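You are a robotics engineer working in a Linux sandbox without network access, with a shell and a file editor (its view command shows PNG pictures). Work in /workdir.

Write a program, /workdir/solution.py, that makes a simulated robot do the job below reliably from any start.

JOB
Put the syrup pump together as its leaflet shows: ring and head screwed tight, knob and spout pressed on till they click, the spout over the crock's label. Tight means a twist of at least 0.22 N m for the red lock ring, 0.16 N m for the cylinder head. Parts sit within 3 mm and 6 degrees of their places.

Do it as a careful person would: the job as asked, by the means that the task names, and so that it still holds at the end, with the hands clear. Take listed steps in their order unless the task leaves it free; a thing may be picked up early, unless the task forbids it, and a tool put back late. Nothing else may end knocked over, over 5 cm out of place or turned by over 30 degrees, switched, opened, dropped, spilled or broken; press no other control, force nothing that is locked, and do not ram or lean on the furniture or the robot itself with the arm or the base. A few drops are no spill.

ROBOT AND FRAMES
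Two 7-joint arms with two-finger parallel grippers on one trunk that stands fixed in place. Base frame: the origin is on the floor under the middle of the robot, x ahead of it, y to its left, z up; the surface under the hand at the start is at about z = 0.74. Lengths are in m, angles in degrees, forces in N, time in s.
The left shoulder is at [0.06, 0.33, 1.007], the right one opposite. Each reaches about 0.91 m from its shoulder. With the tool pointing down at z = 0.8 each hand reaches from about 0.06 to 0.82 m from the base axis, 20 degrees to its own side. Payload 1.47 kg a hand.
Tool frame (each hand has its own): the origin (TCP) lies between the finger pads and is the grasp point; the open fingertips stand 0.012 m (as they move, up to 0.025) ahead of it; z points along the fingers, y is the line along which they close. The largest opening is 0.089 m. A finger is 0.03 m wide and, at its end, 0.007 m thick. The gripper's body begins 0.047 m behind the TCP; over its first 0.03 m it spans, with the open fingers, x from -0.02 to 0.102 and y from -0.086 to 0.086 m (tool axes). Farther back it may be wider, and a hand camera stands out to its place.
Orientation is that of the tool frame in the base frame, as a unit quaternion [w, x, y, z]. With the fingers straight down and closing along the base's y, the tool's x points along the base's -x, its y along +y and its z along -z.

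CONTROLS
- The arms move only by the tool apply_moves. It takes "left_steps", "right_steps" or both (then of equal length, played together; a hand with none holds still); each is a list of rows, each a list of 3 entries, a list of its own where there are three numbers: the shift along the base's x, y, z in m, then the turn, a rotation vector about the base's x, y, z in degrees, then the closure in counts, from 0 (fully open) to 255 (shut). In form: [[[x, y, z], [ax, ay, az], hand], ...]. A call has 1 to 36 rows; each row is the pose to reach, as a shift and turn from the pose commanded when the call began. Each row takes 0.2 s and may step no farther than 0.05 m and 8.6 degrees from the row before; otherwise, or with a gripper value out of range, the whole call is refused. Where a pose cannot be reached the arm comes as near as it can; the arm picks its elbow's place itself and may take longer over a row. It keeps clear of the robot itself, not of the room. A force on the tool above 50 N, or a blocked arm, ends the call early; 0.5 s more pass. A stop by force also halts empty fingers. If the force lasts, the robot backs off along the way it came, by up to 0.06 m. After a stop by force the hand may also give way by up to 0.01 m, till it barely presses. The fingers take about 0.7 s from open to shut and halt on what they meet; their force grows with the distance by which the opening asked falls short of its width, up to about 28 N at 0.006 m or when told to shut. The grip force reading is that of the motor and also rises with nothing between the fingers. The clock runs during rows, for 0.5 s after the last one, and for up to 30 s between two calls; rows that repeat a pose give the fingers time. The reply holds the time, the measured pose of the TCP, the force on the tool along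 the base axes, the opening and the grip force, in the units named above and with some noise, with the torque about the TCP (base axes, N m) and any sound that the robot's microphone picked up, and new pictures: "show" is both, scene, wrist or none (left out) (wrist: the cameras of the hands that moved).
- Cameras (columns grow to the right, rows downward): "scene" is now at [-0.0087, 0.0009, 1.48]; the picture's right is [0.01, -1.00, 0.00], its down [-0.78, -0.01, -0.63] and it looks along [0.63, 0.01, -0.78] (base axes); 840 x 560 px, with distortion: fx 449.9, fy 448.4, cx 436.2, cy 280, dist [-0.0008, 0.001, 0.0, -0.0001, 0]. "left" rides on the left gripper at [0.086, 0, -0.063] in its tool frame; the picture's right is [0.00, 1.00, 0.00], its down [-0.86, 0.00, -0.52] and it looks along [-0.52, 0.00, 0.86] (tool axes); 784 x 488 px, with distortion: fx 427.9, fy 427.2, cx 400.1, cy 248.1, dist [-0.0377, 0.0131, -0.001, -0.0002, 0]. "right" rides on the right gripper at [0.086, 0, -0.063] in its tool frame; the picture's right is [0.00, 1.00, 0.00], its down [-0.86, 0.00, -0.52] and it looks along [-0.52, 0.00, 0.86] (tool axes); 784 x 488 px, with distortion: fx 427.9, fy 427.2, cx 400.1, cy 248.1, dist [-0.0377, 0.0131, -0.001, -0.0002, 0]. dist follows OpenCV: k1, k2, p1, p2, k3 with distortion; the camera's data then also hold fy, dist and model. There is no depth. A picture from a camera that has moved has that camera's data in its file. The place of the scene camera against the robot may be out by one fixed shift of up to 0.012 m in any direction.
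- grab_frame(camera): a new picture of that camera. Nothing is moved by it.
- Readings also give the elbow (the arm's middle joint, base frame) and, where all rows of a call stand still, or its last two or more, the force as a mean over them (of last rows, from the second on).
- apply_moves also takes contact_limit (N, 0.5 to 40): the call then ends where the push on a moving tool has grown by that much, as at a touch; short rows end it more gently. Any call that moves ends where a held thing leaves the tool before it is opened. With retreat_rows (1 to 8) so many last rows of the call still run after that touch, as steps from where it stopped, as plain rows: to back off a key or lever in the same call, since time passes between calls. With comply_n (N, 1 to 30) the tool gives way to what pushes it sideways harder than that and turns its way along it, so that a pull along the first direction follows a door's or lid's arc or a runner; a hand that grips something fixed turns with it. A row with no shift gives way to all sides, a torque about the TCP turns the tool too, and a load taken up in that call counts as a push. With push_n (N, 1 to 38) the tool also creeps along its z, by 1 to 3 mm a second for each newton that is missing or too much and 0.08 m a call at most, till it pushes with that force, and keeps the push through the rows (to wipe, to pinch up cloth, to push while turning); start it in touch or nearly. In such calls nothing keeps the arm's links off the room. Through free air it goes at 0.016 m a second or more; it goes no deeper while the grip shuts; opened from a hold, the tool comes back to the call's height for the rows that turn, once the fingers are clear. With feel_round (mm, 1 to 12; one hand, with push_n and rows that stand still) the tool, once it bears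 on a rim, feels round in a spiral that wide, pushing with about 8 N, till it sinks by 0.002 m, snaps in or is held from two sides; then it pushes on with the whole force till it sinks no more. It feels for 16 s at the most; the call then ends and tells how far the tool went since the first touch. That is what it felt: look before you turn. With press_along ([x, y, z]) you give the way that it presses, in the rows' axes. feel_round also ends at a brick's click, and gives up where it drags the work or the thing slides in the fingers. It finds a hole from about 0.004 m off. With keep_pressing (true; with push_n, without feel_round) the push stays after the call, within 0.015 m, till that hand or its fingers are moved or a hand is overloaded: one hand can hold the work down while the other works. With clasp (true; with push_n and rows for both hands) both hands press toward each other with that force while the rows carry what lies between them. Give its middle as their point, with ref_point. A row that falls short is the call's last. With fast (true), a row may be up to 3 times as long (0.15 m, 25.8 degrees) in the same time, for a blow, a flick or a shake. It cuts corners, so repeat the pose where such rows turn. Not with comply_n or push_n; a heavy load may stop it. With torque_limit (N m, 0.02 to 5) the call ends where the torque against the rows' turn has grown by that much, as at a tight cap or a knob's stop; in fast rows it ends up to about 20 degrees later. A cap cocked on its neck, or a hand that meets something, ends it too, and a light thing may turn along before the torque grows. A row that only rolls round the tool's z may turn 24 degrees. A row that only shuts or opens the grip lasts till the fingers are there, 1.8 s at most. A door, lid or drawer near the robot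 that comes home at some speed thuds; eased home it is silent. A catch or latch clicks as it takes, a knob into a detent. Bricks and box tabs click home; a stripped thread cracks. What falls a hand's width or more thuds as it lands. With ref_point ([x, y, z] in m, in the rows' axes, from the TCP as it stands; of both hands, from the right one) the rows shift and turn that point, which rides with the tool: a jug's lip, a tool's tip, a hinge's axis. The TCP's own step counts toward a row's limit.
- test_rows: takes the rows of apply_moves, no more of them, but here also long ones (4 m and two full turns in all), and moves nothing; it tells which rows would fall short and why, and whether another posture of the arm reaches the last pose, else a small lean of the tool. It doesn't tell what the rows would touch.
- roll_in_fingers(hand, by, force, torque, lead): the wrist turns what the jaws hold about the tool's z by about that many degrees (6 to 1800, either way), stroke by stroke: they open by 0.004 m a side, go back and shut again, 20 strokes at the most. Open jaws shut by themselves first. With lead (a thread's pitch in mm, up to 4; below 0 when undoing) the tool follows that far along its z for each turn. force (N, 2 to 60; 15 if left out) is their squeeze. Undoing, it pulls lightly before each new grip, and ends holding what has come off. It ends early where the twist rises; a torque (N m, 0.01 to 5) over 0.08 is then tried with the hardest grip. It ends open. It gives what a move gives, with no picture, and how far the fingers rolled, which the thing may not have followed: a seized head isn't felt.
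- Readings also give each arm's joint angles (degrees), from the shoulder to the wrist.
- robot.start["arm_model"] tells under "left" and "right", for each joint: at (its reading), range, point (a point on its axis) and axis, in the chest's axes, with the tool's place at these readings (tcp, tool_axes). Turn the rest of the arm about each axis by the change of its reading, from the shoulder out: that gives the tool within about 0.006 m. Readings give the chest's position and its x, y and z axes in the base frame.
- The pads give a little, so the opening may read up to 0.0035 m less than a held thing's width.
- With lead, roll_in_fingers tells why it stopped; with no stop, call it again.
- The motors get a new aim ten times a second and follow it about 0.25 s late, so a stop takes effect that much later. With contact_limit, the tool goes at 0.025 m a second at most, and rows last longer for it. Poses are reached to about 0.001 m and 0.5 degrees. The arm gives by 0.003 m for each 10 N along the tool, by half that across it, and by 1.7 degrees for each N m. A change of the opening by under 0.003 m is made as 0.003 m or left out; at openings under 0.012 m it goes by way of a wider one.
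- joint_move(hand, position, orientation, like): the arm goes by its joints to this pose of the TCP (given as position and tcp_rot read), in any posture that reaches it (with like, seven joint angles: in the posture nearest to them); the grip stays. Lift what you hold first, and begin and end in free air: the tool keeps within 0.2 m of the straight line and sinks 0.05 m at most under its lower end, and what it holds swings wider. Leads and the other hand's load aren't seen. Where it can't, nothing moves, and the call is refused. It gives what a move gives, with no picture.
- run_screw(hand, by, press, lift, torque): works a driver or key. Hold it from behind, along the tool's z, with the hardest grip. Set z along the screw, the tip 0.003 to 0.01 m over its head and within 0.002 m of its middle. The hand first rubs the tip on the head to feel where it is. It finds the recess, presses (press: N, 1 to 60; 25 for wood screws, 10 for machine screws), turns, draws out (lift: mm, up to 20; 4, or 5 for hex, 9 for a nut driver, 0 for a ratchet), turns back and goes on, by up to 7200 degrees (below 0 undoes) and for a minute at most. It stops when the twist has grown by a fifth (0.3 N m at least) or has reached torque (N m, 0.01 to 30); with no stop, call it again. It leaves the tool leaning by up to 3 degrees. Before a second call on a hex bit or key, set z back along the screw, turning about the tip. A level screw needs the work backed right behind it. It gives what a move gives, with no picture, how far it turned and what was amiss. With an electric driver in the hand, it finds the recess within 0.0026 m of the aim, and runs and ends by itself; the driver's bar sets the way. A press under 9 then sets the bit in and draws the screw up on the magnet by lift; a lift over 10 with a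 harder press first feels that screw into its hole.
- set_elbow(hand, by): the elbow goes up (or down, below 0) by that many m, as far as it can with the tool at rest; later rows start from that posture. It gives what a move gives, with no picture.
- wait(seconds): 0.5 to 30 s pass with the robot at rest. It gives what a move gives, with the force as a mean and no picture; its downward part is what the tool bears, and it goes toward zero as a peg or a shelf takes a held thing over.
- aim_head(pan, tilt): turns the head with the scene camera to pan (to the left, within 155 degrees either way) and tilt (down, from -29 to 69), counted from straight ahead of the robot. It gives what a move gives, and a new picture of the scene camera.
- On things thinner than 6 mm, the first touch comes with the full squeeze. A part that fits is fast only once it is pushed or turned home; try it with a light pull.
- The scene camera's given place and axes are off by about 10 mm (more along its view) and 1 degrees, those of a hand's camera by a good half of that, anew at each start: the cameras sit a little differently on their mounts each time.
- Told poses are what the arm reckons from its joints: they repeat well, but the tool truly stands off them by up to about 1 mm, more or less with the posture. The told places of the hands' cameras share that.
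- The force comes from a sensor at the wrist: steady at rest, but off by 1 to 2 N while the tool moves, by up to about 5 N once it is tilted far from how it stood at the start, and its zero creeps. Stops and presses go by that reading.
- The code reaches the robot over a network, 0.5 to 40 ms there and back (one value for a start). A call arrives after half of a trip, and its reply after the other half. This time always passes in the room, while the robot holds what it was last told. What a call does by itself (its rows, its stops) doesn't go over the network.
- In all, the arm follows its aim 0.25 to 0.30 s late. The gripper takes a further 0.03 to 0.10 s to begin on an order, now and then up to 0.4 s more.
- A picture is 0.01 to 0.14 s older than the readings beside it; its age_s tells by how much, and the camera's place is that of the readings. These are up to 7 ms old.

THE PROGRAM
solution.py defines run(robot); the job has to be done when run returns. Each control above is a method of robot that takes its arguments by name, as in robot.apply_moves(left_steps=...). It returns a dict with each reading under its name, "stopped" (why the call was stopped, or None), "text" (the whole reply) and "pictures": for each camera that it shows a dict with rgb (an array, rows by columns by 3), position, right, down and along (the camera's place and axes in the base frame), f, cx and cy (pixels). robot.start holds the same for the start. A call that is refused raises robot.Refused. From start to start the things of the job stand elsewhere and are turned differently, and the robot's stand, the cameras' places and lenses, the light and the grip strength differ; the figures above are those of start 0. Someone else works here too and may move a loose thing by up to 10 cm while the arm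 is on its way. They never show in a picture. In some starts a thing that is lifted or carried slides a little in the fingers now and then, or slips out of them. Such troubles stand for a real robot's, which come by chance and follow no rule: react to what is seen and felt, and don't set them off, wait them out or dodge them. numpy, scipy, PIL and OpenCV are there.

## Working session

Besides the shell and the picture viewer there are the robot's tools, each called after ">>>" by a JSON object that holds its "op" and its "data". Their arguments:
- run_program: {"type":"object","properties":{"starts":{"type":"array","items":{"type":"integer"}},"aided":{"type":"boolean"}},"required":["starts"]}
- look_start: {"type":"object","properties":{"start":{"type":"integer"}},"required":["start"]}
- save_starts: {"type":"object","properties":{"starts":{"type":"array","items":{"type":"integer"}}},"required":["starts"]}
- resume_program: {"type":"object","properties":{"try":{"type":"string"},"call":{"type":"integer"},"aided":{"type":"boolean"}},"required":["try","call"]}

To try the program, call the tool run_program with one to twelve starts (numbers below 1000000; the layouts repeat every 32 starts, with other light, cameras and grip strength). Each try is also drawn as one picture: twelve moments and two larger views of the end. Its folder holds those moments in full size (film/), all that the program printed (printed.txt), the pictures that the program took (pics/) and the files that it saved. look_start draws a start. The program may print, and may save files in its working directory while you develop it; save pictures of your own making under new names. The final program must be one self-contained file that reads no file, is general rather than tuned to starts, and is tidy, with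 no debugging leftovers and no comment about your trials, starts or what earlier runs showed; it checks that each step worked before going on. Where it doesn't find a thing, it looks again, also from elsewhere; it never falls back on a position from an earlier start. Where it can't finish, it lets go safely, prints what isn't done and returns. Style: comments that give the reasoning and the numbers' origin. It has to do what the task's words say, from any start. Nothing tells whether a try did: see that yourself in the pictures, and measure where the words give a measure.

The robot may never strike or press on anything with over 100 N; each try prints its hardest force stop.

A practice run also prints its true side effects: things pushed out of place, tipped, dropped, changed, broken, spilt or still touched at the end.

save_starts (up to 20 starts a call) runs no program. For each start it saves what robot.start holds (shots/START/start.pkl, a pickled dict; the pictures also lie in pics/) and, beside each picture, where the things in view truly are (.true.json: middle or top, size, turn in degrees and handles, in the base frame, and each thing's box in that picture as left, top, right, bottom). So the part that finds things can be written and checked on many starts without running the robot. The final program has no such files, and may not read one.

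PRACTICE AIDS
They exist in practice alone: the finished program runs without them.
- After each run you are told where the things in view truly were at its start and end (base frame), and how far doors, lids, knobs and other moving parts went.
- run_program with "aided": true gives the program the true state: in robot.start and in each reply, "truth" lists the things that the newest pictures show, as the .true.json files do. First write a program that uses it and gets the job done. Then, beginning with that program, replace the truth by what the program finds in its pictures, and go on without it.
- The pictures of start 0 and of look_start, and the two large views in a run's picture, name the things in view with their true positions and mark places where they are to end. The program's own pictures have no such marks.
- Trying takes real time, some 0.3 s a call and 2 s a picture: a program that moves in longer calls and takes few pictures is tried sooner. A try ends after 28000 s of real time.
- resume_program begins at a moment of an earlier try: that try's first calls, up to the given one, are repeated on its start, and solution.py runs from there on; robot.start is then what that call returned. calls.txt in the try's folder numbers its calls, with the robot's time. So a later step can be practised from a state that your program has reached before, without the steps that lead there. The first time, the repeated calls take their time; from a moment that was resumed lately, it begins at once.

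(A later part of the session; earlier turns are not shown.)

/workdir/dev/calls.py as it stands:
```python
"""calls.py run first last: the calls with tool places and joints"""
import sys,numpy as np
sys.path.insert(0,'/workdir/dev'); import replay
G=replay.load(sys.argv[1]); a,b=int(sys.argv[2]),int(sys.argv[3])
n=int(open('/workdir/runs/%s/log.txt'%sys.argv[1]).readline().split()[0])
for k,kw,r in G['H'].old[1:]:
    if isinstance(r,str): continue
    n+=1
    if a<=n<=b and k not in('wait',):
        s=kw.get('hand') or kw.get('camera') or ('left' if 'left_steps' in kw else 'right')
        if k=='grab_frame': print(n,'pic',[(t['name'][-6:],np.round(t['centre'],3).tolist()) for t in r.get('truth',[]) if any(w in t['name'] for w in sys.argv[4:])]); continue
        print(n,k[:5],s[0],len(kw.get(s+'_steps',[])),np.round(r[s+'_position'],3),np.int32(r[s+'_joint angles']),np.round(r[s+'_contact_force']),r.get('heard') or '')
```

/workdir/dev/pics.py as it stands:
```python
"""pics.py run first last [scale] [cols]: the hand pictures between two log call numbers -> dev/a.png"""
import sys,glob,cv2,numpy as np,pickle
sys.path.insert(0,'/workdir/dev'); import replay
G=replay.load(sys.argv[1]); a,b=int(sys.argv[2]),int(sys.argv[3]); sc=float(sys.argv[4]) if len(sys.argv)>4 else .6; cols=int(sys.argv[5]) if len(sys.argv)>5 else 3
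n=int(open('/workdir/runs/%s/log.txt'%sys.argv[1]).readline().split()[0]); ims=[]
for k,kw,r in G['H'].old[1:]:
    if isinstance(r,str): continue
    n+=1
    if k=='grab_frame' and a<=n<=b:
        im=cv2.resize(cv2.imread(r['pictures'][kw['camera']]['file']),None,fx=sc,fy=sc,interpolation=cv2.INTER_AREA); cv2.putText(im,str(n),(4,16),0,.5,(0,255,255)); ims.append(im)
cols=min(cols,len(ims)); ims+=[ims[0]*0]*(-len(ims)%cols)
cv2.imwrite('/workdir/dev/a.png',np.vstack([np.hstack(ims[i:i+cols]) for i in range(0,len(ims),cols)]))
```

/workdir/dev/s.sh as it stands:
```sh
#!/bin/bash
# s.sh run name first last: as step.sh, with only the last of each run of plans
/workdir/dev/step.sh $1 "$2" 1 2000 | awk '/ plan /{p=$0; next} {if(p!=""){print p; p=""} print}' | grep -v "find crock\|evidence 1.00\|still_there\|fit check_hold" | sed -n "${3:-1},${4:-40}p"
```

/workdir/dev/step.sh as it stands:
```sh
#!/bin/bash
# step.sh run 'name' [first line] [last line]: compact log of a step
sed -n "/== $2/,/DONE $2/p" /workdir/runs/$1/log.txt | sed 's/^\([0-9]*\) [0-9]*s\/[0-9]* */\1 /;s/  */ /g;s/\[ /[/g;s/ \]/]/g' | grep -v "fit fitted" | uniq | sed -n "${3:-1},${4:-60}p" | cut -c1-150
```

```bash
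cd /workdir; for r in runs/03[0169]_*; do echo "$r: $(dev/step.sh $(basename $r) plunger 1 200 | grep -E 'feel_into|put_on|fit sight|hold \[|TROUBLE' | sed -E 's/^[0-9]+ //; s/touches //; s/hold \[[^]]*\] hd[-0-9.]* //; s/ true hd[-0-9]*//' | tail -n +2 | head -9 | tr '\n' '|')"; done | cut -c6-420
```

```text
030_start33: ln0.3 err[0.8 -0.8 0.1] ln0|feel_into False [0.3 -0.1 7.2] [-3.1 -2.7 10.4]|put_on True [1.3 0.6 14.] [1. 0.1 0.7]|
030_start34: ln0.1 err[-1.1 0.4 0.8] ln0|feel_into False [0.6 -0.2 5.6] [-2.9 -1.7 8.2]|put_on True [0.7 0.2 14.9] [0.1 -0.8 0.6]|
030_start36: ln0.0 err[0.4 0.3 1.1] ln0|feel_into False [0.6 -0.2 8.7] [-2.8 1.9 10.5]|put_on True [0.1 -0.4 14.3] [-0.9 0.8 1.4]|
030_start37: ln0.3 err[-0.8 0.4 -1.6] ln0|feel_into False [-0.5 -0. 5.7] [-2.7 -2.1 7.1]|put_on True [0.3 0.2 13.] [-0.3 -0.3 0.9]|
030_start38: ln0.7 err[0.1 0.1 2.7] ln1|feel_into False [0.9 0.2 6.6] [-0.8 0.2 8.1]|put_on True [1.1 0.2 16.3] [0.2 0.8 0.6]|
030_start39: ln0.3 err[-0.9 -0.5 -1.5] ln1|feel_into False [0.2 -0.2 7.3] [-0.8 -1.2 7.7]|put_on True [0.3 -0.1 12.4] [0.7 -0.1 0.7]|
030_start40: ln0.8 err[1.4 0.4 -1.9] ln0|feel_into False [1. -0.8 6.3] [-0.5 0.7 7.3]|put_on False [1.3 -0.5 11.3] [2.3 -0.3 12.]|
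030_start41: 
030_start42: ln1.5 err[0.6 0.7 -0.2] ln0|feel_into False [0.1 0.4 8.4] [-0.6 -1.4 7.8]|put_on False [1.6 1.5 13.5] [-1.7 -2. 14.5]|
030_start46: TROUBLE plunger the fingers didn't close on it as they should @ assemble take seize|TROUBLE plunger the plunger is nowhere to be seen @ assemble take approach locate recover|TROUBLE plunger the plunger is nowhere to be seen @ assemble take approach locate recover|TROUBLE plunger the plunger is nowhere to be seen @ assemble take approach locate recover|TROUBLE plunger the plunger is nowhere to be see
030_start47: ln0.5 err[-0.7 1.1 0.5] ln0|feel_into False [0.7 0.2 8.] [-3.9 1.5 9.2]|put_on True [0.8 -0.4 14.1] [-0.2 -0.6 1.3]|
030_start60: ln9.9 err[0.1 -0.6 -0.1] ln10|ln0.3 err[0.3 -0.7 -0.5] ln0|feel_into False [0.5 -0.5 7.7] [-3.6 2.7 9.8]|put_on True [-0. 0.7 14.6] [0. 0.3 1.1]|
031_start73: ln0.4 err[-1.1 -0.3 -1.3] ln1|feel_into False [0.3 -0.1 5.9] [-2.8 1.9 8.3]|put_on True [1.3 -0.2 13.2] [1. 0.3 0.5]|
031_start78: ln1.4 err[0.6 -1.4 1.6] ln1|feel_into False [1. -0.7 6.8] [-1.6 -4.6 7.3]|put_on True [1. 0. 15.8] [0.4 -1.9 -0.6]|
031_start79: ln1.1 err[-0. 0.4 1.2] ln0|feel_into False [-0.3 -0.1 9.4] [-1.8 0. 9.7]|put_on True [0.2 0.1 15.5] [0.1 -1.1 0.8]|
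031_start80: ln0.2 err[0.2 -0.2 1.7] ln0|feel_into False [0.7 -0.1 7.5] [-1.3 -2.1 9.8]|put_on True [0.2 0.4 15.6] [0.3 -1. 1.3]|
031_start81: ln0.2 err[-1.7 0.4 0.] ln0|feel_into False [0.1 0. 8.4] [-1.7 -2.4 10.3]|put_on True [0.5 0.5 14.5] [0.7 0.1 1.1]|
031_start85: ln0.0 err[-0.5 -0.3 0.4] ln0|feel_into False [0.4 0.6 5.3] [-1.7 1.3 6.5]|put_on True [0.6 0. 14.3] [0. 0.7 0.8]|
031_start86: ln0.8 err[0.9 0.3 1.6] ln0|feel_into False [-0.3 0.1 8.9] [-2.1 0.3 10.7]|put_on True [1.1 0.5 15.8] [0.5 -0.9 1.2]|
031_start88: ln0.2 err[-0.5 -0.9 -1.] ln1|feel_into False [0.8 -0.2 7.3] [-2.6 1. 9.7]|put_on True [0.8 -0.4 13.5] [0.7 -0.7 0.5]|
031_start89: ln0.1 err[0.2 0.1 1.4] ln1|feel_into False [-0.1 0. 5.9] [-1.9 -1.6 7.1]|put_on True [0. -0.4 16.3] [0.9 -0.3 1.2]|
031_start90: ln0.4 err[-0.5 0.3 -0.5] ln1|feel_into False [0.1 -0.5 7.4] [-1.2 -1.8 8.3]|put_on True [0.6 -0.1 13.8] [0.5 -0.4 0.6]|
031_start91: ln0.5 err[-0.1 0.2 -0.2] ln0|feel_into False [0.1 -0.5 5.2] [-2.1 -2.1 6.]|put_on False [1.6 0.3 13.3] [-5.4 -3.9 18.1]|
031_start93: ln0.2 err[-0.7 -0.9 -0.1] ln1|feel_into False [0.4 0.3 7.8] [-3.3 -1.2 7.5]|put_on True [-0.2 0.5 14.6] [0.1 -0.1 1.]|
036_start112: ln0.2 err[0. -1.2 -0.5] ln0|feel_into False [0.7 -0.1 5.9] [-2.3 -1.6 8.3]|put_on True [0.8 0.3 13.8] [0. -0.1 0.4]|fit sight m0.44 [-0.4 0.2 -0.] [0.4 0.2 -0.8]|
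036_start113: ln0.2 err[-0.3 -0.1 1.8] ln0|feel_into False [0.2 0.2 8.8] [-1.1 -2.4 10.3]|put_on True [0.1 1.2 15.3] [0.8 0.4 0.4]|fit sight m0.53 [-0.2 0.1 0.] [0.3 0.2 0.2]|
036_start114: ln0.1 err[0.1 -0.6 0.6] ln0|feel_into False [0.3 0.4 8.2] [-3.2 -1.7 9.5]|put_on True [0.2 -0.2 15.] [0.2 0.6 0.6]|fit sight m0.47 [-0. -0.1 -0.] [0. 0.3 0.6]|
036_start116: ln0.4 err[-1.5 -1.3 1.1] ln0|feel_into False [1.2 -0.4 5.5] [-3.2 2. 6.9]|put_on True [-0.4 -0.4 12.1] [-1.1 0.2 -1.]|fit sight m0.48 [-1. 1.5 -0.] [1.3 0. 0.2]|
036_start117: ln0.2 err[0.3 0.1 -0.4] ln0|feel_into False [0.6 0.5 4.6] [-1.2 1.6 6.2]|put_on True [0.6 -0.4 14.1] [1.4 0.3 0.1]|fit sight m0.43 [0.7 0.3 0.] [0.2 -0.4 0.3]|
036_start118: ln0.2 err[-0.1 -2.1 -0.] ln0|feel_into False [0.2 0. 5.] [-1.6 1.4 6.1]|put_on True [0.1 -0.2 14.1] [0.5 0.7 0.4]|fit sight m0.42 [-0.1 0.1 0.] [0.6 0.5 0.6]|
036_start119: ln0.3 err[-0.5 -0.5 -0.5] ln0|feel_into False [0.3 0. 6.6] [-2.2 2.8 10.]|put_on True [-0.8 -0.3 13.3] [-0.1 1. 0.2]|fit sight m0.40 [-0.1 1. 0.] [1.2 -0.4 0.5]|
036_start120: ln0.5 err[-1.3 -0.5 -0.1] ln0|feel_into False [0.9 -0.4 4.5] [0.2 1.5 6.2]|put_on True [0.6 -0.5 14.1] [0.9 0.9 0.7]|fit sight m0.47 [0.4 0.3 -0.] [-0. -0.3 0.6]|
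036_start121: ln0.3 err[-1.2 0.3 -0.1] ln0|feel_into False [0.4 0.2 8.1] [-3.2 -2.6 9.5]|put_on True [1. 0.3 14.1] [-0.3 -0.7 1.2]|fit sight m0.53 [-0.7 1.4 0.] [1.1 0.9 0.9]|
036_start122: ln0.3 err[1.1 1. 1.1] ln0|feel_into False [0.6 0.1 5.3] [-1.5 -0.7 6.3]|put_on True [1.2 -0. 15.6] [0.8 0.3 1.]|fit sight m0.47 [-0.1 0.5 -0.] [0.5 0.3 -0.7]|
036_start123: ln0.2 err[-0.7 -0.5 -0.7] ln1|feel_into False [0.2 -0.8 6.8] [-2.6 -2.2 7.7]|put_on True [-0.7 0.1 13.5] [0.2 -0.8 1.]|fit sight m0.46 [-0.2 0.6 -0.] [0.7 -0.4 -0.1]|
036_start124: ln0.4 err[0.1 0.3 -1.9] ln1|feel_into False [0.3 0.9 5.4] [-3.5 1.2 4.9]|put_on True [0.1 0.8 13.] [-1.3 0.2 0.2]|fit sight m0.45 [0.6 0.7 -0.] [0.7 -0.6 -0.1]|
039_start119: ln0.3 err[0.6 0.6 -0.4] ln0|feel_into False [1. -0.6 6.8] [-1.8 2.8 10.]|put_on True [-0.4 -0.9 13.3] [0. 0.5 0.]|fit sight m0.44 [0.6 0.5 0.] [0. -0.8 0.5]|
039_start124: ln0.1 err[-0.4 0.5 -0.2] ln0|feel_into False [0. 0.1 4.5] [-3.5 1.4 5.]|put_on True [0.1 0.4 14.7] [-0.9 -0.6 0.]|fit sight m0.44 [0.4 0.3 -0.] [0.2 -0.4 0.1]|
039_start125: ln0.1 err[-0.3 -0.2 -0.8] ln1|feel_into False [-0.3 0.4 5.8] [-2.7 -1.7 6.5]|put_on True [0.6 0.4 13.3] [-0.2 -0.3 1.2]|fit sight m0.47 [-0.3 0.9 0.] [1. 0.2 -0.1]|
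039_start126: ln0.2 err[1.2 0.1 0.9] ln0|feel_into False [0.1 -0.2 8.3] [-2.9 -0.1 7.4]|put_on True [0.3 -0. 14.5] [0.3 0.4 0.6]|fit sight m0.39 [0.9 0.7 -0.] [1.7 0.1 -0.]|
039_start128: ln0.3 err[0.6 0.7 -0.] ln0|feel_into False [-0.6 -0. 5.3] [-2.3 0.6 6.6]|put_on True [-0.8 0.2 14.4] [-0.1 -0.7 0.5]|fit sight m0.47 [0.9 0.9 0.] [0.2 0.5 -0.6]|
039_start129: ln0.2 err[1. -0.2 2.6] ln1|feel_into False [0.8 0.2 5.2] [-2. -1.5 6.9]|put_on True [1.2 0. 16.4] [-0.1 -0.3 1.3]|fit sight m0.40 [0. 0.6 0.] [0.6 0.3 -0.6]|
039_start132: ln0.5 err[-0.1 -1.4 1.4] ln1|feel_into True [0.7 0.3 11.4] [0.4 -0.1 0.1]|ln1.1 err[-0.4 -1.1 2.3] ln2|feel_into False [0.5 0.2 9.9] [-3.6 1.3 5.9]|put_on True [3.5 -0.8 17.2] [-0.7 0.1 -1.6]|fit sight m0.13 [0.2 0.2 0.] [0.8 -0.3 0.4]|TROUBLE plunger it isn't on the pump @ assemble inspect|TROUBLE plunger the fingers didn't close on it as they should @ assemble take seize|TROUBLE plunger its place
039_start133: ln0.3 err[-0.8 0.2 1.6] ln0|feel_into False [1. 0.6 7.2] [-2.4 -1.8 7.4]|put_on True [1.2 0.3 15.7] [0.2 0.4 0.5]|fit sight m0.47 [-0.4 1.3 0.] [1.2 0.1 0.4]|
039_start134: ln0.6 err[-0.1 0.2 1.1] ln1|feel_into False [0.7 -0.5 7.2] [-1.6 0.8 8.9]|put_on True [0.4 -0.2 15.9] [-0.2 0.2 0.7]|fit sight m0.46 [0.5 1. 0.] [0.7 0.1 0.4]|
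039_start135: ln0.2 err[-0.4 -0.1 0.6] ln1|feel_into False [0.2 0.4 6.4] [-3.1 1.9 9.2]|put_on True [0.5 -0.7 14.9] [0.6 0.3 0.5]|fit sight m0.50 [0.4 0.3 -0.] [0.6 -0.3 0.4]|
039_start136: ln0.1 err[0. -0.3 -0.4] ln1|feel_into False [-0. 0.2 7.4] [-4. 0.4 8.2]|put_on True [3.4 -1. 13.8] [-1.5 -0.4 0.4]|fit sight m0.44 [0.1 0.5 0.] [0.9 -0.2 0.5]|
039_start145: ln0.4 err[1.4 -0.1 1.1] ln0|feel_into False [0.7 -0.1 6.] [-1.6 -3. 7.4]|put_on True [0.5 0.1 15.7] [-0.2 -1.1 1.]|fit sight m0.48 [0.3 -0.1 -0.] [0. 0.6 -0.6]|
```

```bash
cd /workdir; export OMP_NUM_THREADS=1 OPENBLAS_NUM_THREADS=1; python dev/calls.py 039_start132 417 437; python dev/pics.py 039_start132 417 443 0.6 3
```

```text
417 apply l 5 [0.652 0.067 0.958] [20 31  5 77 -4 65 11] [ 0. -0. -1.] 
419 pic []
420 apply l 1 [0.652 0.065 0.955] [20 31  5 78 -4 64 11] [ 0. -0. -1.] 
421 apply l 1 [0.653 0.066 0.954] [20 31  5 78 -4 64 11] [-0. -0. -1.] 
422 apply l 1 [0.652 0.066 0.951] [20 31  5 78 -4 64 11] [ 0. -0. -1.] 
423 apply l 12 [0.653 0.066 0.945] [20 31  5 79 -4 62 12] [-0. -0. -1.] 
424 apply l 9 [0.653 0.066 0.945] [20 31  5 79 -4 62 11] [ 0. -0.  0.] 
425 apply l 3 [0.651 0.066 0.954] [20 31  5 77 -4 65 11] [-1. -1. -5.] 
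427 pic []
428 apply l 1 [0.654 0.066 0.958] [20 31  5 77 -4 64 11] [-2. -0. -5.] 
429 apply l 1 [0.654 0.066 0.955] [20 31  5 78 -4 64 12] [-1. -0. -5.] 
430 apply l 1 [0.654 0.066 0.954] [20 31  5 78 -4 63 12] [-2. -1. -5.] 
431 apply l 13 [0.654 0.066 0.945] [20 31  5 80 -4 61 11] [-4.  1.  6.] 
432 apply l 15 [0.657 0.065 0.918] [20 32  5 83 -5 56 12] [-1. -0. -3.] 
433 apply l 12 [0.657 0.065 0.918] [20 32  5 82 -5 57 12] [-1.  0. -2.] 
434 apply l 1 [0.657 0.065 0.918] [20 33  5 81 -4 58 12] [-0. -0. -0.] 
435 apply l 4 [0.653 0.065 0.953] [20 30  5 79 -4 62 11] [ 0. -0. -1.] 
436 apply l 3 [0.652 0.066 0.982] [20 30  5 75 -4 67 11] [ 0. -0. -1.] 
437 apply l 1 [0.652 0.066 0.983] [20 30  5 75 -4 67 11] [-0. -1. -0.] 
```

```bash
cd /workdir; cat runs/039_start136/printed.txt | head -30; dev/s.sh 039_start136 'small ball' 1 14; dev/s.sh 039_start136 spring 1 60
```

```text
small ball: no hand can get at it
spring: it stuck 28 mm short of its seat
spring: it stuck 27 mm short of its seat
spring: it stuck 31 mm short of its seat
spring: the fingers came down on something
spring: the fingers came down on something
collar: it slipped out of the fingers
collar: no hand can get at it
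collar: no hand can get at it
collar: no hand can get at it
collar: no hand can get at it
collar: no hand can get at it
collar: no hand can get at it
Not done: collar, knob, spout
261 == small ball
261 plan none
261 bearing w22 0.7 left pad[0. 0. 13.] pick hd0 ln0 place hd0 ln0
261 plan w13 6.9 left pad[-12. -0. 21.] pick hd-30 ln22 place hd-15 ln22
261 bearing w22 0.7 left pad[0. 0. 13.] pick hd0 ln0 place hd0 ln0
267 measure crock m0.50 [0.661 0.147 0.791] hd-179.7 ln0.0 err[1.1 -0.2 1.1] true hd-178 ln0
267 fit sight m0.50 [-0.5 -0.7 -0.] [0.7 -0.4 1.7]
272 touches reach_for False [-0. 0.5 0.1] [0.3 -0.3 -0.4]
284 measure crock m0.13 [0.623 0.147 0.79] hd-179.2 ln0.0 err[-23.4 0.7 0.2] true hd-179 ln0
284 fit sight m0.51 [-0.3 -0.7 0.1] [0.7 -0.1 1.6]
284 plan none
284 TROUBLE small ball no hand can get at it @ assemble take approach make_plan
295 == small ball
304 find small ball m0.49 [0.79 0.189 0.746] hd-0.1 ln0.0 err[2.4 -0.4 -0.2] true hd33 ln0
398 == spring
398 plan w28 11.7 right pad[-9. -0. 22.] pick hd-79 ln18 place hd46 ln60
398 bearing w22 5.9 left pad[0. 0. 13.] pick hd1 ln0 place hd1 ln0
398 plan w28 11.7 right pad[-9. -0. 22.] pick hd-79 ln18 place hd46 ln60
406 measure spring m0.25 [0.767 -0.165 0.764] hd-83.7 ln67.0 err[2.7 -3.4 -8.4] true hd-120 ln54
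406 find spring m0.43 [0.765 -0.149 0.768] hd-91.8 ln62.7 err[1.1 12.7 -4.3] true hd-120 ln54
406 plan w28 6.8 right pad[-0. 0. 18.] pick hd-92 ln33 place hd46 ln30
412 touches take True [0.5 0.9 3.2] [-1.2 1.6 0.5]
414 taken w 0.0276 28.3
422 hold [0.63 0.118 0.98] hd-142.4 ln19.8 err[3.5 -6.5 -11.2] true hd35 ln19
422 measure crock m0.53 [0.613 0.147 0.79] hd-178.7 ln0.0 err[-1.8 1.1 0.3] true hd-179 ln0
424 touches aim False [0.7 -0.4 0.5] [-0.8 0.2 -1.1]
426 hold [0.654 0.148 0.92] hd-178.9 ln0.3 err[-1.3 -3.5 -12.6] true hd0 ln8
426 fit opening_for m0.52 [-0. 0. -0.1] [0. -0.1 0.8]
430 touches feel_into False [0.6 -0.1 0.2] [-0.9 0.2 -1.2]
432 touches put_on True [-0.6 -0. 28.] [-1.1 0.3 -0.1]
432 TROUBLE spring it stuck 28 mm short of its seat @ assemble put_on
433 REFUSED joint_move it found no way there; nothing moved
438 touches set_down True [-0.1 -0.1 3.9] [-1.2 0. 0.5]
452 == spring
452 plan w28 9.6 right pad[-5. -0. 21.] pick hd88 ln33 place hd-104 ln30
461 measure spring m0.41 [0.765 -0.15 0.767] hd-92.1 ln63.3 err[0.9 11.4 -4.3] true hd-121 ln55
461 plan w28 8.5 right pad[0. 0. 22.] pick hd88 ln18 place hd-104 ln45
466 touches take False [-0. -0.2 0.3] [-0.8 -0.1 -0.1]
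468 taken w 0.0276 27.4
469 REFUSED joint_move it found no way there; nothing moved
477 hold [0.65 0.112 0.986] hd167.2 ln13.9 err[-3.2 -1.5 -12.6] true hd16 ln15
477 measure crock m0.58 [0.613 0.147 0.79] hd-178.8 ln0.0 err[-1.6 0.7 0.3] true hd-179 ln0
479 touches aim False [-0.3 -0. -0.] [-1.5 0.4 -0.4]
481 hold [0.653 0.147 0.92] hd-178.9 ln0.2 err[0.1 -3.5 -12.7] true hd32 ln8
481 fit opening_for m0.60 [-0. -0. 0.3] [0.1 0.4 0.2]
485 touches feel_into False [-0.5 -0. -1.] [-1.4 0.4 -0.4]
487 touches put_on True [-0.5 -0.2 27.4] [-1.9 0.2 0.3]
487 TROUBLE spring it stuck 27 mm short of its seat @ assemble put_on
488 REFUSED joint_move it found no way there; nothing moved
489 REFUSED joint_move it found no way there; nothing moved
494 touches set_down True [-0. 0.4 3.] [-0.9 0.3 0.4]
508 == spring
508 plan w28 11.3 right pad[-9. -0. 22.] pick hd-85 ln14 place hd46 ln60
508 bearing w22 5.7 left pad[0. 0. 13.] pick hd1 ln0 place hd1 ln0
508 plan w28 11.3 right pad[-9. -0. 22.] pick hd-85 ln14 place hd46 ln60
517 measure spring m0.53 [0.765 -0.151 0.764] hd-92.7 ln57.2 err[1.1 10.3 -6.6] true hd-121 ln55
517 plan w28 7.9 right pad[-5. -0. 22.] pick hd-85 ln13 place hd46 ln60
522 touches take False [0.5 -0.1 -0.5] [-0.1 0.2 -0.6]
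524 taken w 0.0283 27.8
532 hold [0.619 0.089 0.954] hd-153.2 ln34.7 err[1.9 -8.6 -7.6] true hd6 ln35
532 measure crock m0.58 [0.613 0.147 0.79] hd-178.7 ln0.0 err[-1.6 1.1 -0.1] true hd-179 ln0
534 touches aim False [-1. 0.2 -1.] [-1.4 1.2 -1.5]
536 hold [0.652 0.148 0.919] hd-178.6 ln0.1 err[-3.6 -4.4 -10.2] true hd-10 ln3
536 fit opening_for m0.63 [0. -0. 0.1] [-0.3 -0.2 0.7]
540 touches feel_into False [0.2 -0.2 0.1] [-1.6 1.3 -1.4]
542 touches put_on True [0.3 -0.6 31.3] [-1.2 1.2 -0.3]
542 TROUBLE spring it stuck 31 mm short of its seat @ assemble put_on
547 touches set_down True [0.1 0.2 4.2] [0.4 0.2 -0.6]
561 == spring
561 plan w28 10.6 right pad[5. -0. 22.] pick hd95 ln13 place hd-89 ln60
570 measure spring m0.36 [0.768 -0.154 0.766] hd-91.9 ln54.1 err[0.4 6.4 -5.1] true hd-121 ln56
570 find spring m0.44 [0.768 -0.164 0.771] hd-91.4 ln60.5 err[0.1 -3.8 -0.] true hd-121 ln56
570 plan w28 15.8 right pad[-5. -0. 22.] pick hd-84 ln13 place hd46 ln60
578 touches take True [-2.1 0.1 10.7] [0. 0.1 -0.2]
```

```bash
cd /workdir; grep -n "^def fit" -A75 src/30_view.py
```

```text
184:def fit(shape, guess, views, slack, reach=6, others=(), axes=np.eye(3), pivot=None):
185-    """Moves a shape until its edges lie on those of the views. Gives the pose and the match.
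186-
187-    slack is the expected error of the guess about (degrees) and along (mm) the given axes, at
188-    the pivot; reach is how far (mm) edges are looked for. The match is the share of the outline
189-    that lies on a clear edge.
190-    """
191-    frame, moved, match = guess, np.zeros(6), 0
192-    stiffness = 1 / np.square(slack, dtype=float)
193-    for distance, starts in ((reach, 60), (reach / 2, 30), (0.7, 1)):
194-        about = carry(frame, shape.middle if pivot is None else pivot)
195-        outlines = [(view, *view.outline(shape, frame, others)) for view in views]
196-        outlines = [outline for outline in outlines if len(outline[1])]
197-        if not outlines:
198-            return guess, 0
199-        radius = np.clip(max(o[0].scale(about) for o in outlines) * distance * MM, 3, 40)
200-        # Errors along an edge go together: some 8 pixels of it count as one measurement.
201-        rows = [(view.rates(points, normals, about) @ np.kron(np.eye(2), axes), lengths / 8,
202-                 *view.crossings(points, normals, radius))
203-                for view, points, normals, lengths in outlines]
204-        rates, weights, offsets, clear = map(np.concatenate, zip(*rows))
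205-        step, found = best_step(rates, weights, offsets, clear, stiffness, moved, starts)
206-        moved += step
207-        frame = shifted(turned(frame, turn(axes @ step[:3], 1), about), axes @ step[3:] * MM)
208-        match = found / (weights.sum() + 4)
209-    return frame, match
210-
211-
212-# The straight edges that outline a finger for its own camera, in mm from the middle of the
213-# pad's end (x, y outward, z): two ends, and the side on which the background lies.
214-FINGER_EDGES = np.array([[[15.85, 7.0, -15.0], [15.85, 7.0, -5.0], [1, 1, 0]],
215-                         [[-14.75, 0.15, -21.0], [-14.75, 0.15, -6.0], [-1, -1, 0]],
216-                         [[-10.0, 0.2, -1.05], [10.0, 0.2, -1.05], [0, -1, 1]],
217-                         [[15.3, 2.2, -1.7], [15.3, 6.0, -1.7], [1, 0, 1]],
218-                         [[7.75, 14.0, -33.0], [7.75, 14.0, -20.0], [1, 1, 0]]]) * MM
219-
220-
221-def camera_in_tool(shots):
222-    """Where a hand's camera truly sits, from (picture, opening) of its own black fingers.
223-
224-    Gives that pose and the share of the fingers' edges that were found where it puts them.
225-    """
226-    count = 12
227-    line = np.linspace(FINGER_EDGES[:, 0], FINGER_EDGES[:, 1], count, axis=1).reshape(-1, 3)
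228-    directions = np.repeat(unit(FINGER_EDGES[:, 1] - FINGER_EDGES[:, 0]), count, 0)
229-    outside = np.repeat(FINGER_EDGES[:, 2], count, 0)
230-
231-    def finger_edges(camera):
232-        for picture, opening in shots:
233-            view = View(picture, camera)
234-            for side in np.array([[1, 1, 1], [1, -1, 1]]):
235-                points = (line + [0, opening / 2, fingertip(opening)]) * side
236-                normals = view.across(points, directions * side)
237-                away = view.project(points + outside * side) - view.project(points)
238-                yield view, points, normals * np.sign(np.sum(normals * away, 1))[:, None]
239-
240-    # The camera may be 15 mm off: first try all shifts for dark inside and bright outside.
241-    shifts = np.mgrid[-18:18:25j, -18:18:25j, -18:18:25j].reshape(3, -1).T * MM
242-    contrast = 0
243-    for view, points, normals in finger_edges(CAMERA):
244-        light = np.log(cv2.GaussianBlur(view.rgb.max(2), (0, 0), 1.5) + 10.0)
245-        pixels = view.project(points[::2] - shifts[:, None])
246-        step = view.at(light, pixels + 5 * normals[::2]) - view.at(light, pixels - 5 * normals[::2])
247-        contrast = contrast + np.tanh(2 * step).sum(1)
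248-    camera = shifted(CAMERA, shifts[np.argmax(contrast)])
249-    for radius in (7, 5, 4, 3, 2, 2):
250-        rows = [np.c_[view.rates(points, normals, camera[:3, 3]),
251-                      np.transpose(view.edges_near(points, normals, radius, 1))][view.sees(points)]
252-                for view, points, normals in finger_edges(camera)]
253-        rates, offsets, clear = np.split(np.vstack(rows), [6, 7], 1)
254-        weights = clear ** 2 / np.hypot(0.25 * radius, offsets)
255-        step = -np.linalg.lstsq(rates * weights, offsets * weights, rcond=None)[0][:, 0]
256-        camera = shifted(turned(camera, turn(step[:3], 1), camera[:3, 3]), step[3:] * MM)
257-    return camera, np.mean((clear > 0.3) & (abs(offsets) < 0.7))
258-
259-
```

```bash
cd /workdir; export OMP_NUM_THREADS=1 OPENBLAS_NUM_THREADS=1; dev/s.sh 039_start136 spring 61 100; cat dev/pics.py; cat dev/replay.py;  python dev/pics.py 039_start136 398 411 1 2
```

```text
578 TROUBLE spring the fingers came down on something @ assemble take
591 == spring
591 plan w28 17.0 right pad[0. 0. 22.] pick hd89 ln15 place hd-104 ln45
591 bearing w22 5.7 left pad[0. 0. 13.] pick hd1 ln0 place hd1 ln0
591 plan w28 17.0 right pad[0. 0. 22.] pick hd89 ln15 place hd-104 ln45
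600 measure spring m0.42 [0.77 -0.161 0.768] hd-87.5 ln63.9 err[1.6 -2.8 -2.3] true hd-120 ln57
600 plan w28 16.1 right pad[0. 0. 22.] pick hd104 ln22 place hd-104 ln45
606 touches take True [-3.4 0.1 14.8] [0.1 0.9 0.5]
606 TROUBLE spring the fingers came down on something @ assemble take
619 == spring
619 plan w28 22.1 right pad[-5. 0. 18.] pick hd-80 ln14 place hd46 ln60
619 bearing w22 5.7 left pad[0. 0. 13.] pick hd1 ln0 place hd1 ln0
619 plan w28 22.1 right pad[-5. 0. 18.] pick hd-80 ln14 place hd46 ln60
628 measure spring m0.63 [0.768 -0.159 0.77] hd-91.3 ln57.7 err[0. -0.8 0.3] true hd-120 ln57
628 plan w28 14.8 right pad[-0. 0. 18.] pick hd-91 ln28 place hd46 ln30
633 touches take False [0.4 0.2 0.8] [-2. 0. 1.6]
635 taken w 0.0273 27.8
643 hold [0.633 0.117 0.98] hd-142.1 ln19.8 err[0.3 -0.1 0.5] true hd35 ln20
643 measure crock m0.54 [0.613 0.147 0.79] hd-178.6 ln0.0 err[-1.6 1. 0.4] true hd-179 ln0
645 touches aim False [0.2 -0.5 -0.4] [-0.8 0.4 -1.3]
647 hold [0.653 0.147 0.92] hd-178.5 ln0.4 err[0.4 -0.6 0.7] true hd1 ln1
647 fit opening_for m0.51 [-0. 0. -0.] [0.1 -0. 0.8]
651 touches feel_into False [0.3 0.1 -0.1] [-0.5 0.5 -1.3]
652 touches put_on False [-0.1 -0.4 -1.] [-0.7 0.6 -1.5]
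659 measure crock m0.63 [0.613 0.147 0.79] hd-178.8 ln0.0 err[-1.6 0.6 0.1] true hd-179 ln0
659 fit sight m0.51 [2.4 -1. -0.1] [0.5 -1.4 0.3]
659 DONE spring [0.653 0.147 0.805] hd-178.8 ln0.0 err[-0.7 -0.6 0.] true hd-4 ln0
"""pics.py run first last [scale] [cols]: the hand pictures between two log call numbers -> dev/a.png"""
import sys,glob,cv2,numpy as np,pickle
sys.path.insert(0,'/workdir/dev'); import replay
G=replay.load(sys.argv[1]); a,b=int(sys.argv[2]),int(sys.argv[3]); sc=float(sys.argv[4]) if len(sys.argv)>4 else .6; cols=int(sys.argv[5]) if len(sys.argv)>5 else 3
n=int(open('/workdir/runs/%s/log.txt'%sys.argv[1]).readline().split()[0]); ims=[]
for k,kw,r in G['H'].old[1:]:
    if isinstance(r,str): continue
    n+=1
    if k=='grab_frame' and a<=n<=b:
        im=cv2.resize(cv2.imread(r['pictures'][kw['camera']]['file']),None,fx=sc,fy=sc,interpolation=cv2.INTER_AREA); cv2.putText(im,str(n),(4,16),0,.5,(0,255,255)); ims.append(im)
cols=min(cols,len(ims)); ims+=[ims[0]*0]*(-len(ims)%cols)
cv2.imwrite('/workdir/dev/a.png',np.vstack([np.hstack(ims[i:i+cols]) for i in range(0,len(ims),cols)]))
"""replay.py NNN_startS [call of a snapshot] [own]: re-runs a recorded try offline with the present src"""
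import sys,glob,pickle,os
def load(d,n=0,own=False):
    d='/workdir/runs/'+d; G={'__name__':'__main__'}
    for f in ([d+'/solution.py'] if own else sorted(glob.glob('/workdir/src/*.py'))+['/workdir/dev/hook.py']): exec(compile(open(f).read(),f,'exec'),G)
    H=G['H']; H.old=G['_records'](d); H.out=sys.stdout; H.stop=None
    if n: H.state=pickle.load(open(d+'/snap%d.pkl'%n,'rb'))
    return G
def play(G):
    class R:
        class Refused(Exception): pass
        def __getattr__(s,k): raise G['Ended']
    G['H'].rob=G['Rob'](R())
    try: G['_run'](G['H'].rob)
    except G['Ended']: pass
    return G['H'].job
def at(d,n):
    """the job as it stood at a snapshot"""
    G=load(d,n); G['_persist']=lambda *a:(_ for _ in ()).throw(G['Ended']); return G,play(G)
if __name__=='__main__': play(load(sys.argv[1],int(sys.argv[2]) if len(sys.argv)>2 else 0,len(sys.argv)>3))
```

View /workdir/dev/a.png

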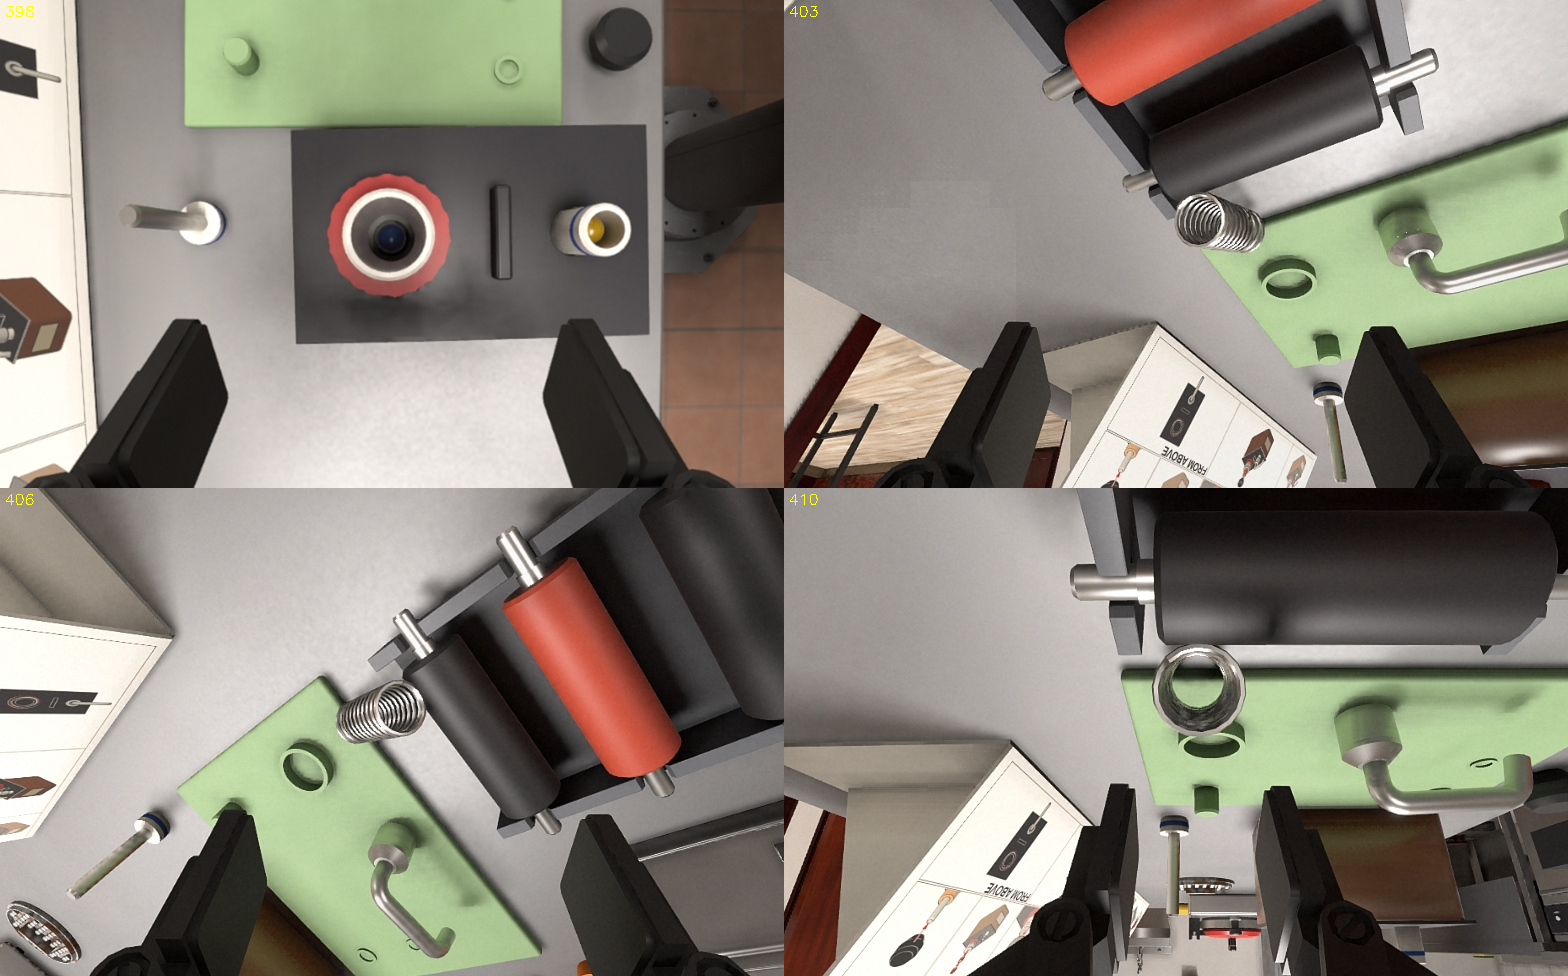

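```bash
cd /workdir; cat dev/hook.py
```

```text
# ======================= development hook =======================
import pickle as _pk, time as _time, os as _os, sys as _sys, traceback as _tb, json as _json, glob as _glob
np.set_printoptions(suppress=True, linewidth=200, precision=3)
cv2.setNumThreads(1)
_NAME = {'crock':'syrup crock','drying board':'drying board','pump body':'pump body','cover':'crock cover','lock ring':'red lock ring','small ball':'small valve ball','large ball':'large valve ball','spring':'pump spring','plunger':'plunger','cylinder head':'cylinder head','collar':'portion collar','knob':'pump knob','spout':'pump spout'}
class H: n=0; t=0; truth=[]; out=None; rec=None; old=[]; job=None; stop=None; resume=None; quiet=0; pics=[]
def log(*a):
    print('%d %.0fs/%.0f'%(H.n,H.t,_time.process_time()),*a,file=H.out,flush=True)
def _records(d):
    out=[]
    with open(d+'/rec.pkl','rb') as f:
        while True:
            try: out.append(_pk.load(f))
            except Exception: break
    for side in('left','right'):
        fs=iter(sorted(_glob.glob(d+'/pics/*_%s.png'%side),key=lambda f:int(f.split('/')[-1].split('_')[0]))[1:])
        for k,kw,r in out[1:]:
            if not isinstance(r,str) and side in r['pictures'] and 'file' not in r['pictures'][side]: r['pictures'][side]['file']=next(fs,'')
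    return out
def _rgb(r):
    r=dict(r); r['pictures']={k:dict(p,rgb=cv2.imread(p['file'])[:,:,::-1].copy()) if _os.path.exists(p.get('file','')) else p for k,p in r.get('pictures',{}).items()}; return r
def _strip(r,live=True):
    r={k:v for k,v in r.items() if k!='text'}
    r['pictures']={k:{a:b for a,b in p.items() if a!='rgb'} for k,p in (r.get('pictures') or {}).items()}
    return r
class Ended(BaseException): pass
H.drop={}; H.fuse=None; H.rng=None
def _fault(robot,k,kw):
    """practice only: lets the held part fall"""
    a=H.job and H.job.arm
    if not(a and a.held and H.drop.get(a.held.name,0)>0 and k in('apply_moves','joint_move') and 'contact_limit' not in kw): return
    H.rng=H.rng or np.random.default_rng(int(abs(robot.start['pictures']['left']['f']*1000)))
    if H.fuse is None: H.fuse=H.rng.choice([1,1,1,2,2,3])
    H.fuse-=1
    if H.fuse>=0: return
    H.fuse=None; n=H.drop[a.held.name]; H.drop[a.held.name]-=1
    if H.rng.random()>n: return
    key=a.side+'_steps'; still=[[0,0,0],[0,0,0],255]; rows=kw.get(key,[still]); i=H.rng.integers(len(rows)//3,len(rows))
    rows=rows[:i]+[[*rows[i][:2],int(255*(1-(a.read('width')+.007)/WIDEST))]]
    r=robot.apply_moves(**{key:rows}); r=dict(robot.apply_moves(**{key:[still]})); r['stopped']='the held thing left the tool'
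    log('DROP',a.held.name,r[a.side+'_position']); return r
class Rob:
    def __init__(s,robot):
        s.r=robot; s.Refused=robot.Refused
        s.start=H.old[0][2] if H.old else robot.start
        if H.rec: _pk.dump(('start',{},_strip(s.start)),H.rec)
        s.i=0
    def __getattr__(s,k):
        def f(**kw):
            s.i+=1
            if s.i<len(H.old):
                k0,kw0,r=H.old[s.i]
                if k0!=k: log('DIVERGED',k0,k); raise Ended
                if not isinstance(r,str): r=_rgb(r)
            else:
                try: r=_fault(s.r,k,kw) or getattr(s.r,k)(**kw)
                except s.Refused as e: r=str(e)
            if isinstance(r,str):
                if H.rec: _pk.dump((k,kw,r),H.rec); H.rec.flush()
                log('REFUSED',k,r); raise s.Refused(r)
            H.n+=1; H.t=r.get('time_s',H.t)
            if H.rec: _pk.dump((k,kw,_strip(r)),H.rec); H.rec.flush()
            if r.get('truth'): H.truth=r['truth']; H.all=r['truth']+[t for t in getattr(H,'all',[]) if not any(t['name']==u['name'] and (t['name']!='portion collar' or norm(np.subtract(t['centre'],u['centre']))<.01) for u in r['truth'])]
            if r.get('stopped') and 'asked' not in r['stopped']: log('   STOP',r['stopped'][:150])
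            if r.get('heard'): log('   HEARD',r['heard'])
            for key in r:
                if 'out of reach' in key or 'short' in key: log('   SHORT',key[:60],str(r[key])[:100])
            return r
        return f
def _vs(thing,frame):
    if frame is None: return 'none'
    sk=carry(frame,thing.shape.skin); c=carry(frame,(CROCK if thing.name=='crock' else thing.shape).middle)
    T=[t for t in getattr(H,'all',[]) if t['name']==_NAME[thing.name]]
    s='%s hd%.1f ln%.1f'%(c,heading(frame),lean(frame))
    if T:
        t=min(T,key=lambda t:norm(c-t['centre'])); s+=' err%s true hd%.0f ln%.0f'%(((c-t['centre'])*1e3).round(1),wrapped(t['yaw']-90),t['tilt'])
    return s
def _after(cls,name,fn):
    old=getattr(cls,name) if cls else globals()[name]
    def new(*a,**k):
        r=old(*a,**k)
        try: fn(r,*a,**k)
        except Ended: raise
        except Exception: log('hook error',_tb.format_exc()[-300:])
        return r
    if cls: setattr(cls,name,new)
    else: globals()[name]=new
def _plan(p):
    if not p.arm: return 'none'
    return 'w%d '%p.grip.width+'%.1f %s pad%s pick hd%.0f ln%.0f place hd%.0f ln%.0f'%(p.cost,p.arm.side,(carry(inverse(p.grasp),p.grip.contact)*1e3).round(),heading(p.pick),180-lean(p.pick),heading(p.goal@p.grasp),180-lean(p.goal@p.grasp))
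def _fit(r,shape,guess,*a,**k):
    who=_sys._getframe(2).f_code.co_name
    if who not in('fitted','<listcomp>'): log('    fit',who,'m%.2f'%r[1],swing(guess,r[0]).round(1),((carry(r[0],k.get('pivot',shape.middle))-carry(guess,k.get('pivot',shape.middle)))*1e3).round(1))
_after(None,'fit',_fit)
_after(None,'camera_in_tool',lambda r,s:log('camera q%.2f'%r[1],swing(CAMERA,r[0]),(r[0]-CAMERA)[:3,3]*1e3))
_after(None,'lettering',lambda r,v,c,o:log('lettering',r,'hd%.0f'%heading(c),v.eye))
_after(Bench,'find',lambda r,b,t,*a:log('  find',t.name,'m%.2f'%r[1],_vs(t,r[0])))
_after(Part,'measure',lambda r,t,*a:_sys._getframe(2).f_code.co_name=='locate' and log('  measure',t.name,'m%.2f'%r[1],_vs(t,r[0])))
_after(Planner,'carrying',lambda r,*a:(r.arm or r.cost==np.inf) and log('  plan',_plan(r)))
_after(Arm,'twist',lambda r,a,x:_sys._getframe(2).f_code.co_name=='tighten' and log('    twist %.2f'%(r-_sys._getframe(2).f_locals['slack']),a.read('contact_force')))
_after(Part,'evidence',lambda r,*a:len(a)>3 and log('    evidence %.2f'%r))
_after(Planner,'bearing',lambda r,*a:log('  bearing',_plan(r)))
_after(Job,'find_label',lambda r,j:log('label',_vs(j.crock,j.crock.pose)))
_after(Job,'take',lambda r,j,p:log('  taken w',j.arm.read('width'),j.arm.read('grip_force')))
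_after(Job,'check_hold',lambda r,j,v:log('  hold',_vs(j.arm.held,v[-1].tool@j.arm.hold)))
_after(Arm,'touches',lambda r,a,g,*b,**k:log('    touches',_sys._getframe(2).f_code.co_name,r,((a.tool-g)[:3,3]*1e3).round(1),a.read('contact_force')))
_after(Arm,'push',lambda r,a,f,free:log('    push',f,a.tool[:3,3].round(4),a.read('contact_force')))
_after(Arm,'follow',lambda r,a,f,**k:'torque_limit' in k and log('    turn',r,len(f),'left %.0f'%swing(a.tool,f[-1])[2],'z%.4f'%a.tool[2,3],a.read('contact_force'),a.read('torque'),'wound %.0f'%_sys._getframe(3).f_locals.get('wound')))
_after(Job,'assemble',lambda r,j,p,*c:log('DONE',p.name,_vs(p,j.crock.pose@p.seat(p.home))))
_persist=Job.persist
def _snap(j):
    b=j.bench
    return dict(n=H.n,k=H.k,i=H.rob.i,poses=[t.pose for t in b.things],levels={b.things.index(p):v for p,v in b.levels.items()},strangers=b.strangers[::2,::2].astype(np.float32),
        arms=[(a.camera,a.grey,a.opening) for a in j.arms],arm=j.arms.index(j.arm),label=b.label,readings=_strip(j.link.readings),all=getattr(H,'all',[]))
def _restore(j,s):
    b=j.bench
    for t,p in zip(b.things,s['poses']):
        t.pose=p
        if p is not None: t.hint=t.middle[:2]
    b.label=s.get('label',b.crock.pose[:3,0])
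    for i,v in s['levels'].items(): b.mount(b.things[i],v)
    b.strangers=np.kron(s['strangers'],np.ones((2,2),np.float32))
    for a,v in zip(j.arms,s['arms']): a.camera,a.grey,a.opening=v
    j.arm=j.arms[s['arm']]; j.link.readings.update(s['readings']); H.n=s['n']; H.all=s['all']; H.rob.i=s['i']
H.k=-1; H.state=None
def _p(j,name,step,*a):
    H.job=j; H.k+=1
    if H.state and H.k<H.state['k']: return True
    if H.state and H.k==H.state['k']:
        _restore(j,H.state)
        if H.resume and H.resume[2:]:
            j.link.readings.update(H.rob.r.start); j.arm=j.arms[H.resume[2]=='right']; j.arm.opening=0; p=a[0]
            p.pose,p.hint,p.fallen=None,j.arm.tool[:2,3],True; j.collect()
    elif H.rec and H.k: _pk.dump(_snap(j),open('snap%d.pkl'%H.n,'wb'))
    if name==H.stop: raise Ended
    def s(*a):
        log('==',name)
        try: return step(*a)
        except Trouble as e:
            log('TROUBLE',name,e,'@',' '.join(f.name for f in _tb.extract_tb(e.__traceback__) if f.name not in('new','s','act','follow','call')))
            H.bad=getattr(H,'bad',0)+('to be seen' in str(e))+.5*('no hand' in str(e))
            if H.drop and H.bad>=1: raise Ended
            raise
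    return _persist(j,name,s,*a)
Job.persist=_p
_run=run
def run(robot):
    H.out=open('log.txt','w'); H.rec=open('rec.pkl','wb')
    if H.resume:
        d='/workdir/runs/'+H.resume[0]; H.state=_pk.load(open(d+'/snap%d.pkl'%H.resume[1],'rb')); H.old=_records(d)[:1]; H.state['i']=0
        _pk.dump(H.state,open('snap%d.pkl'%H.resume[1],'wb'))
    H.rob=Rob(robot)
    try: _run(H.rob)
    except Ended: pass
    except Exception: log('CRASH',_tb.format_exc()); print('CRASH',_tb.format_exc()[-200:])
    import resource; log('END memory',resource.getrusage(resource.RUSAGE_SELF).ru_maxrss//1024)
```

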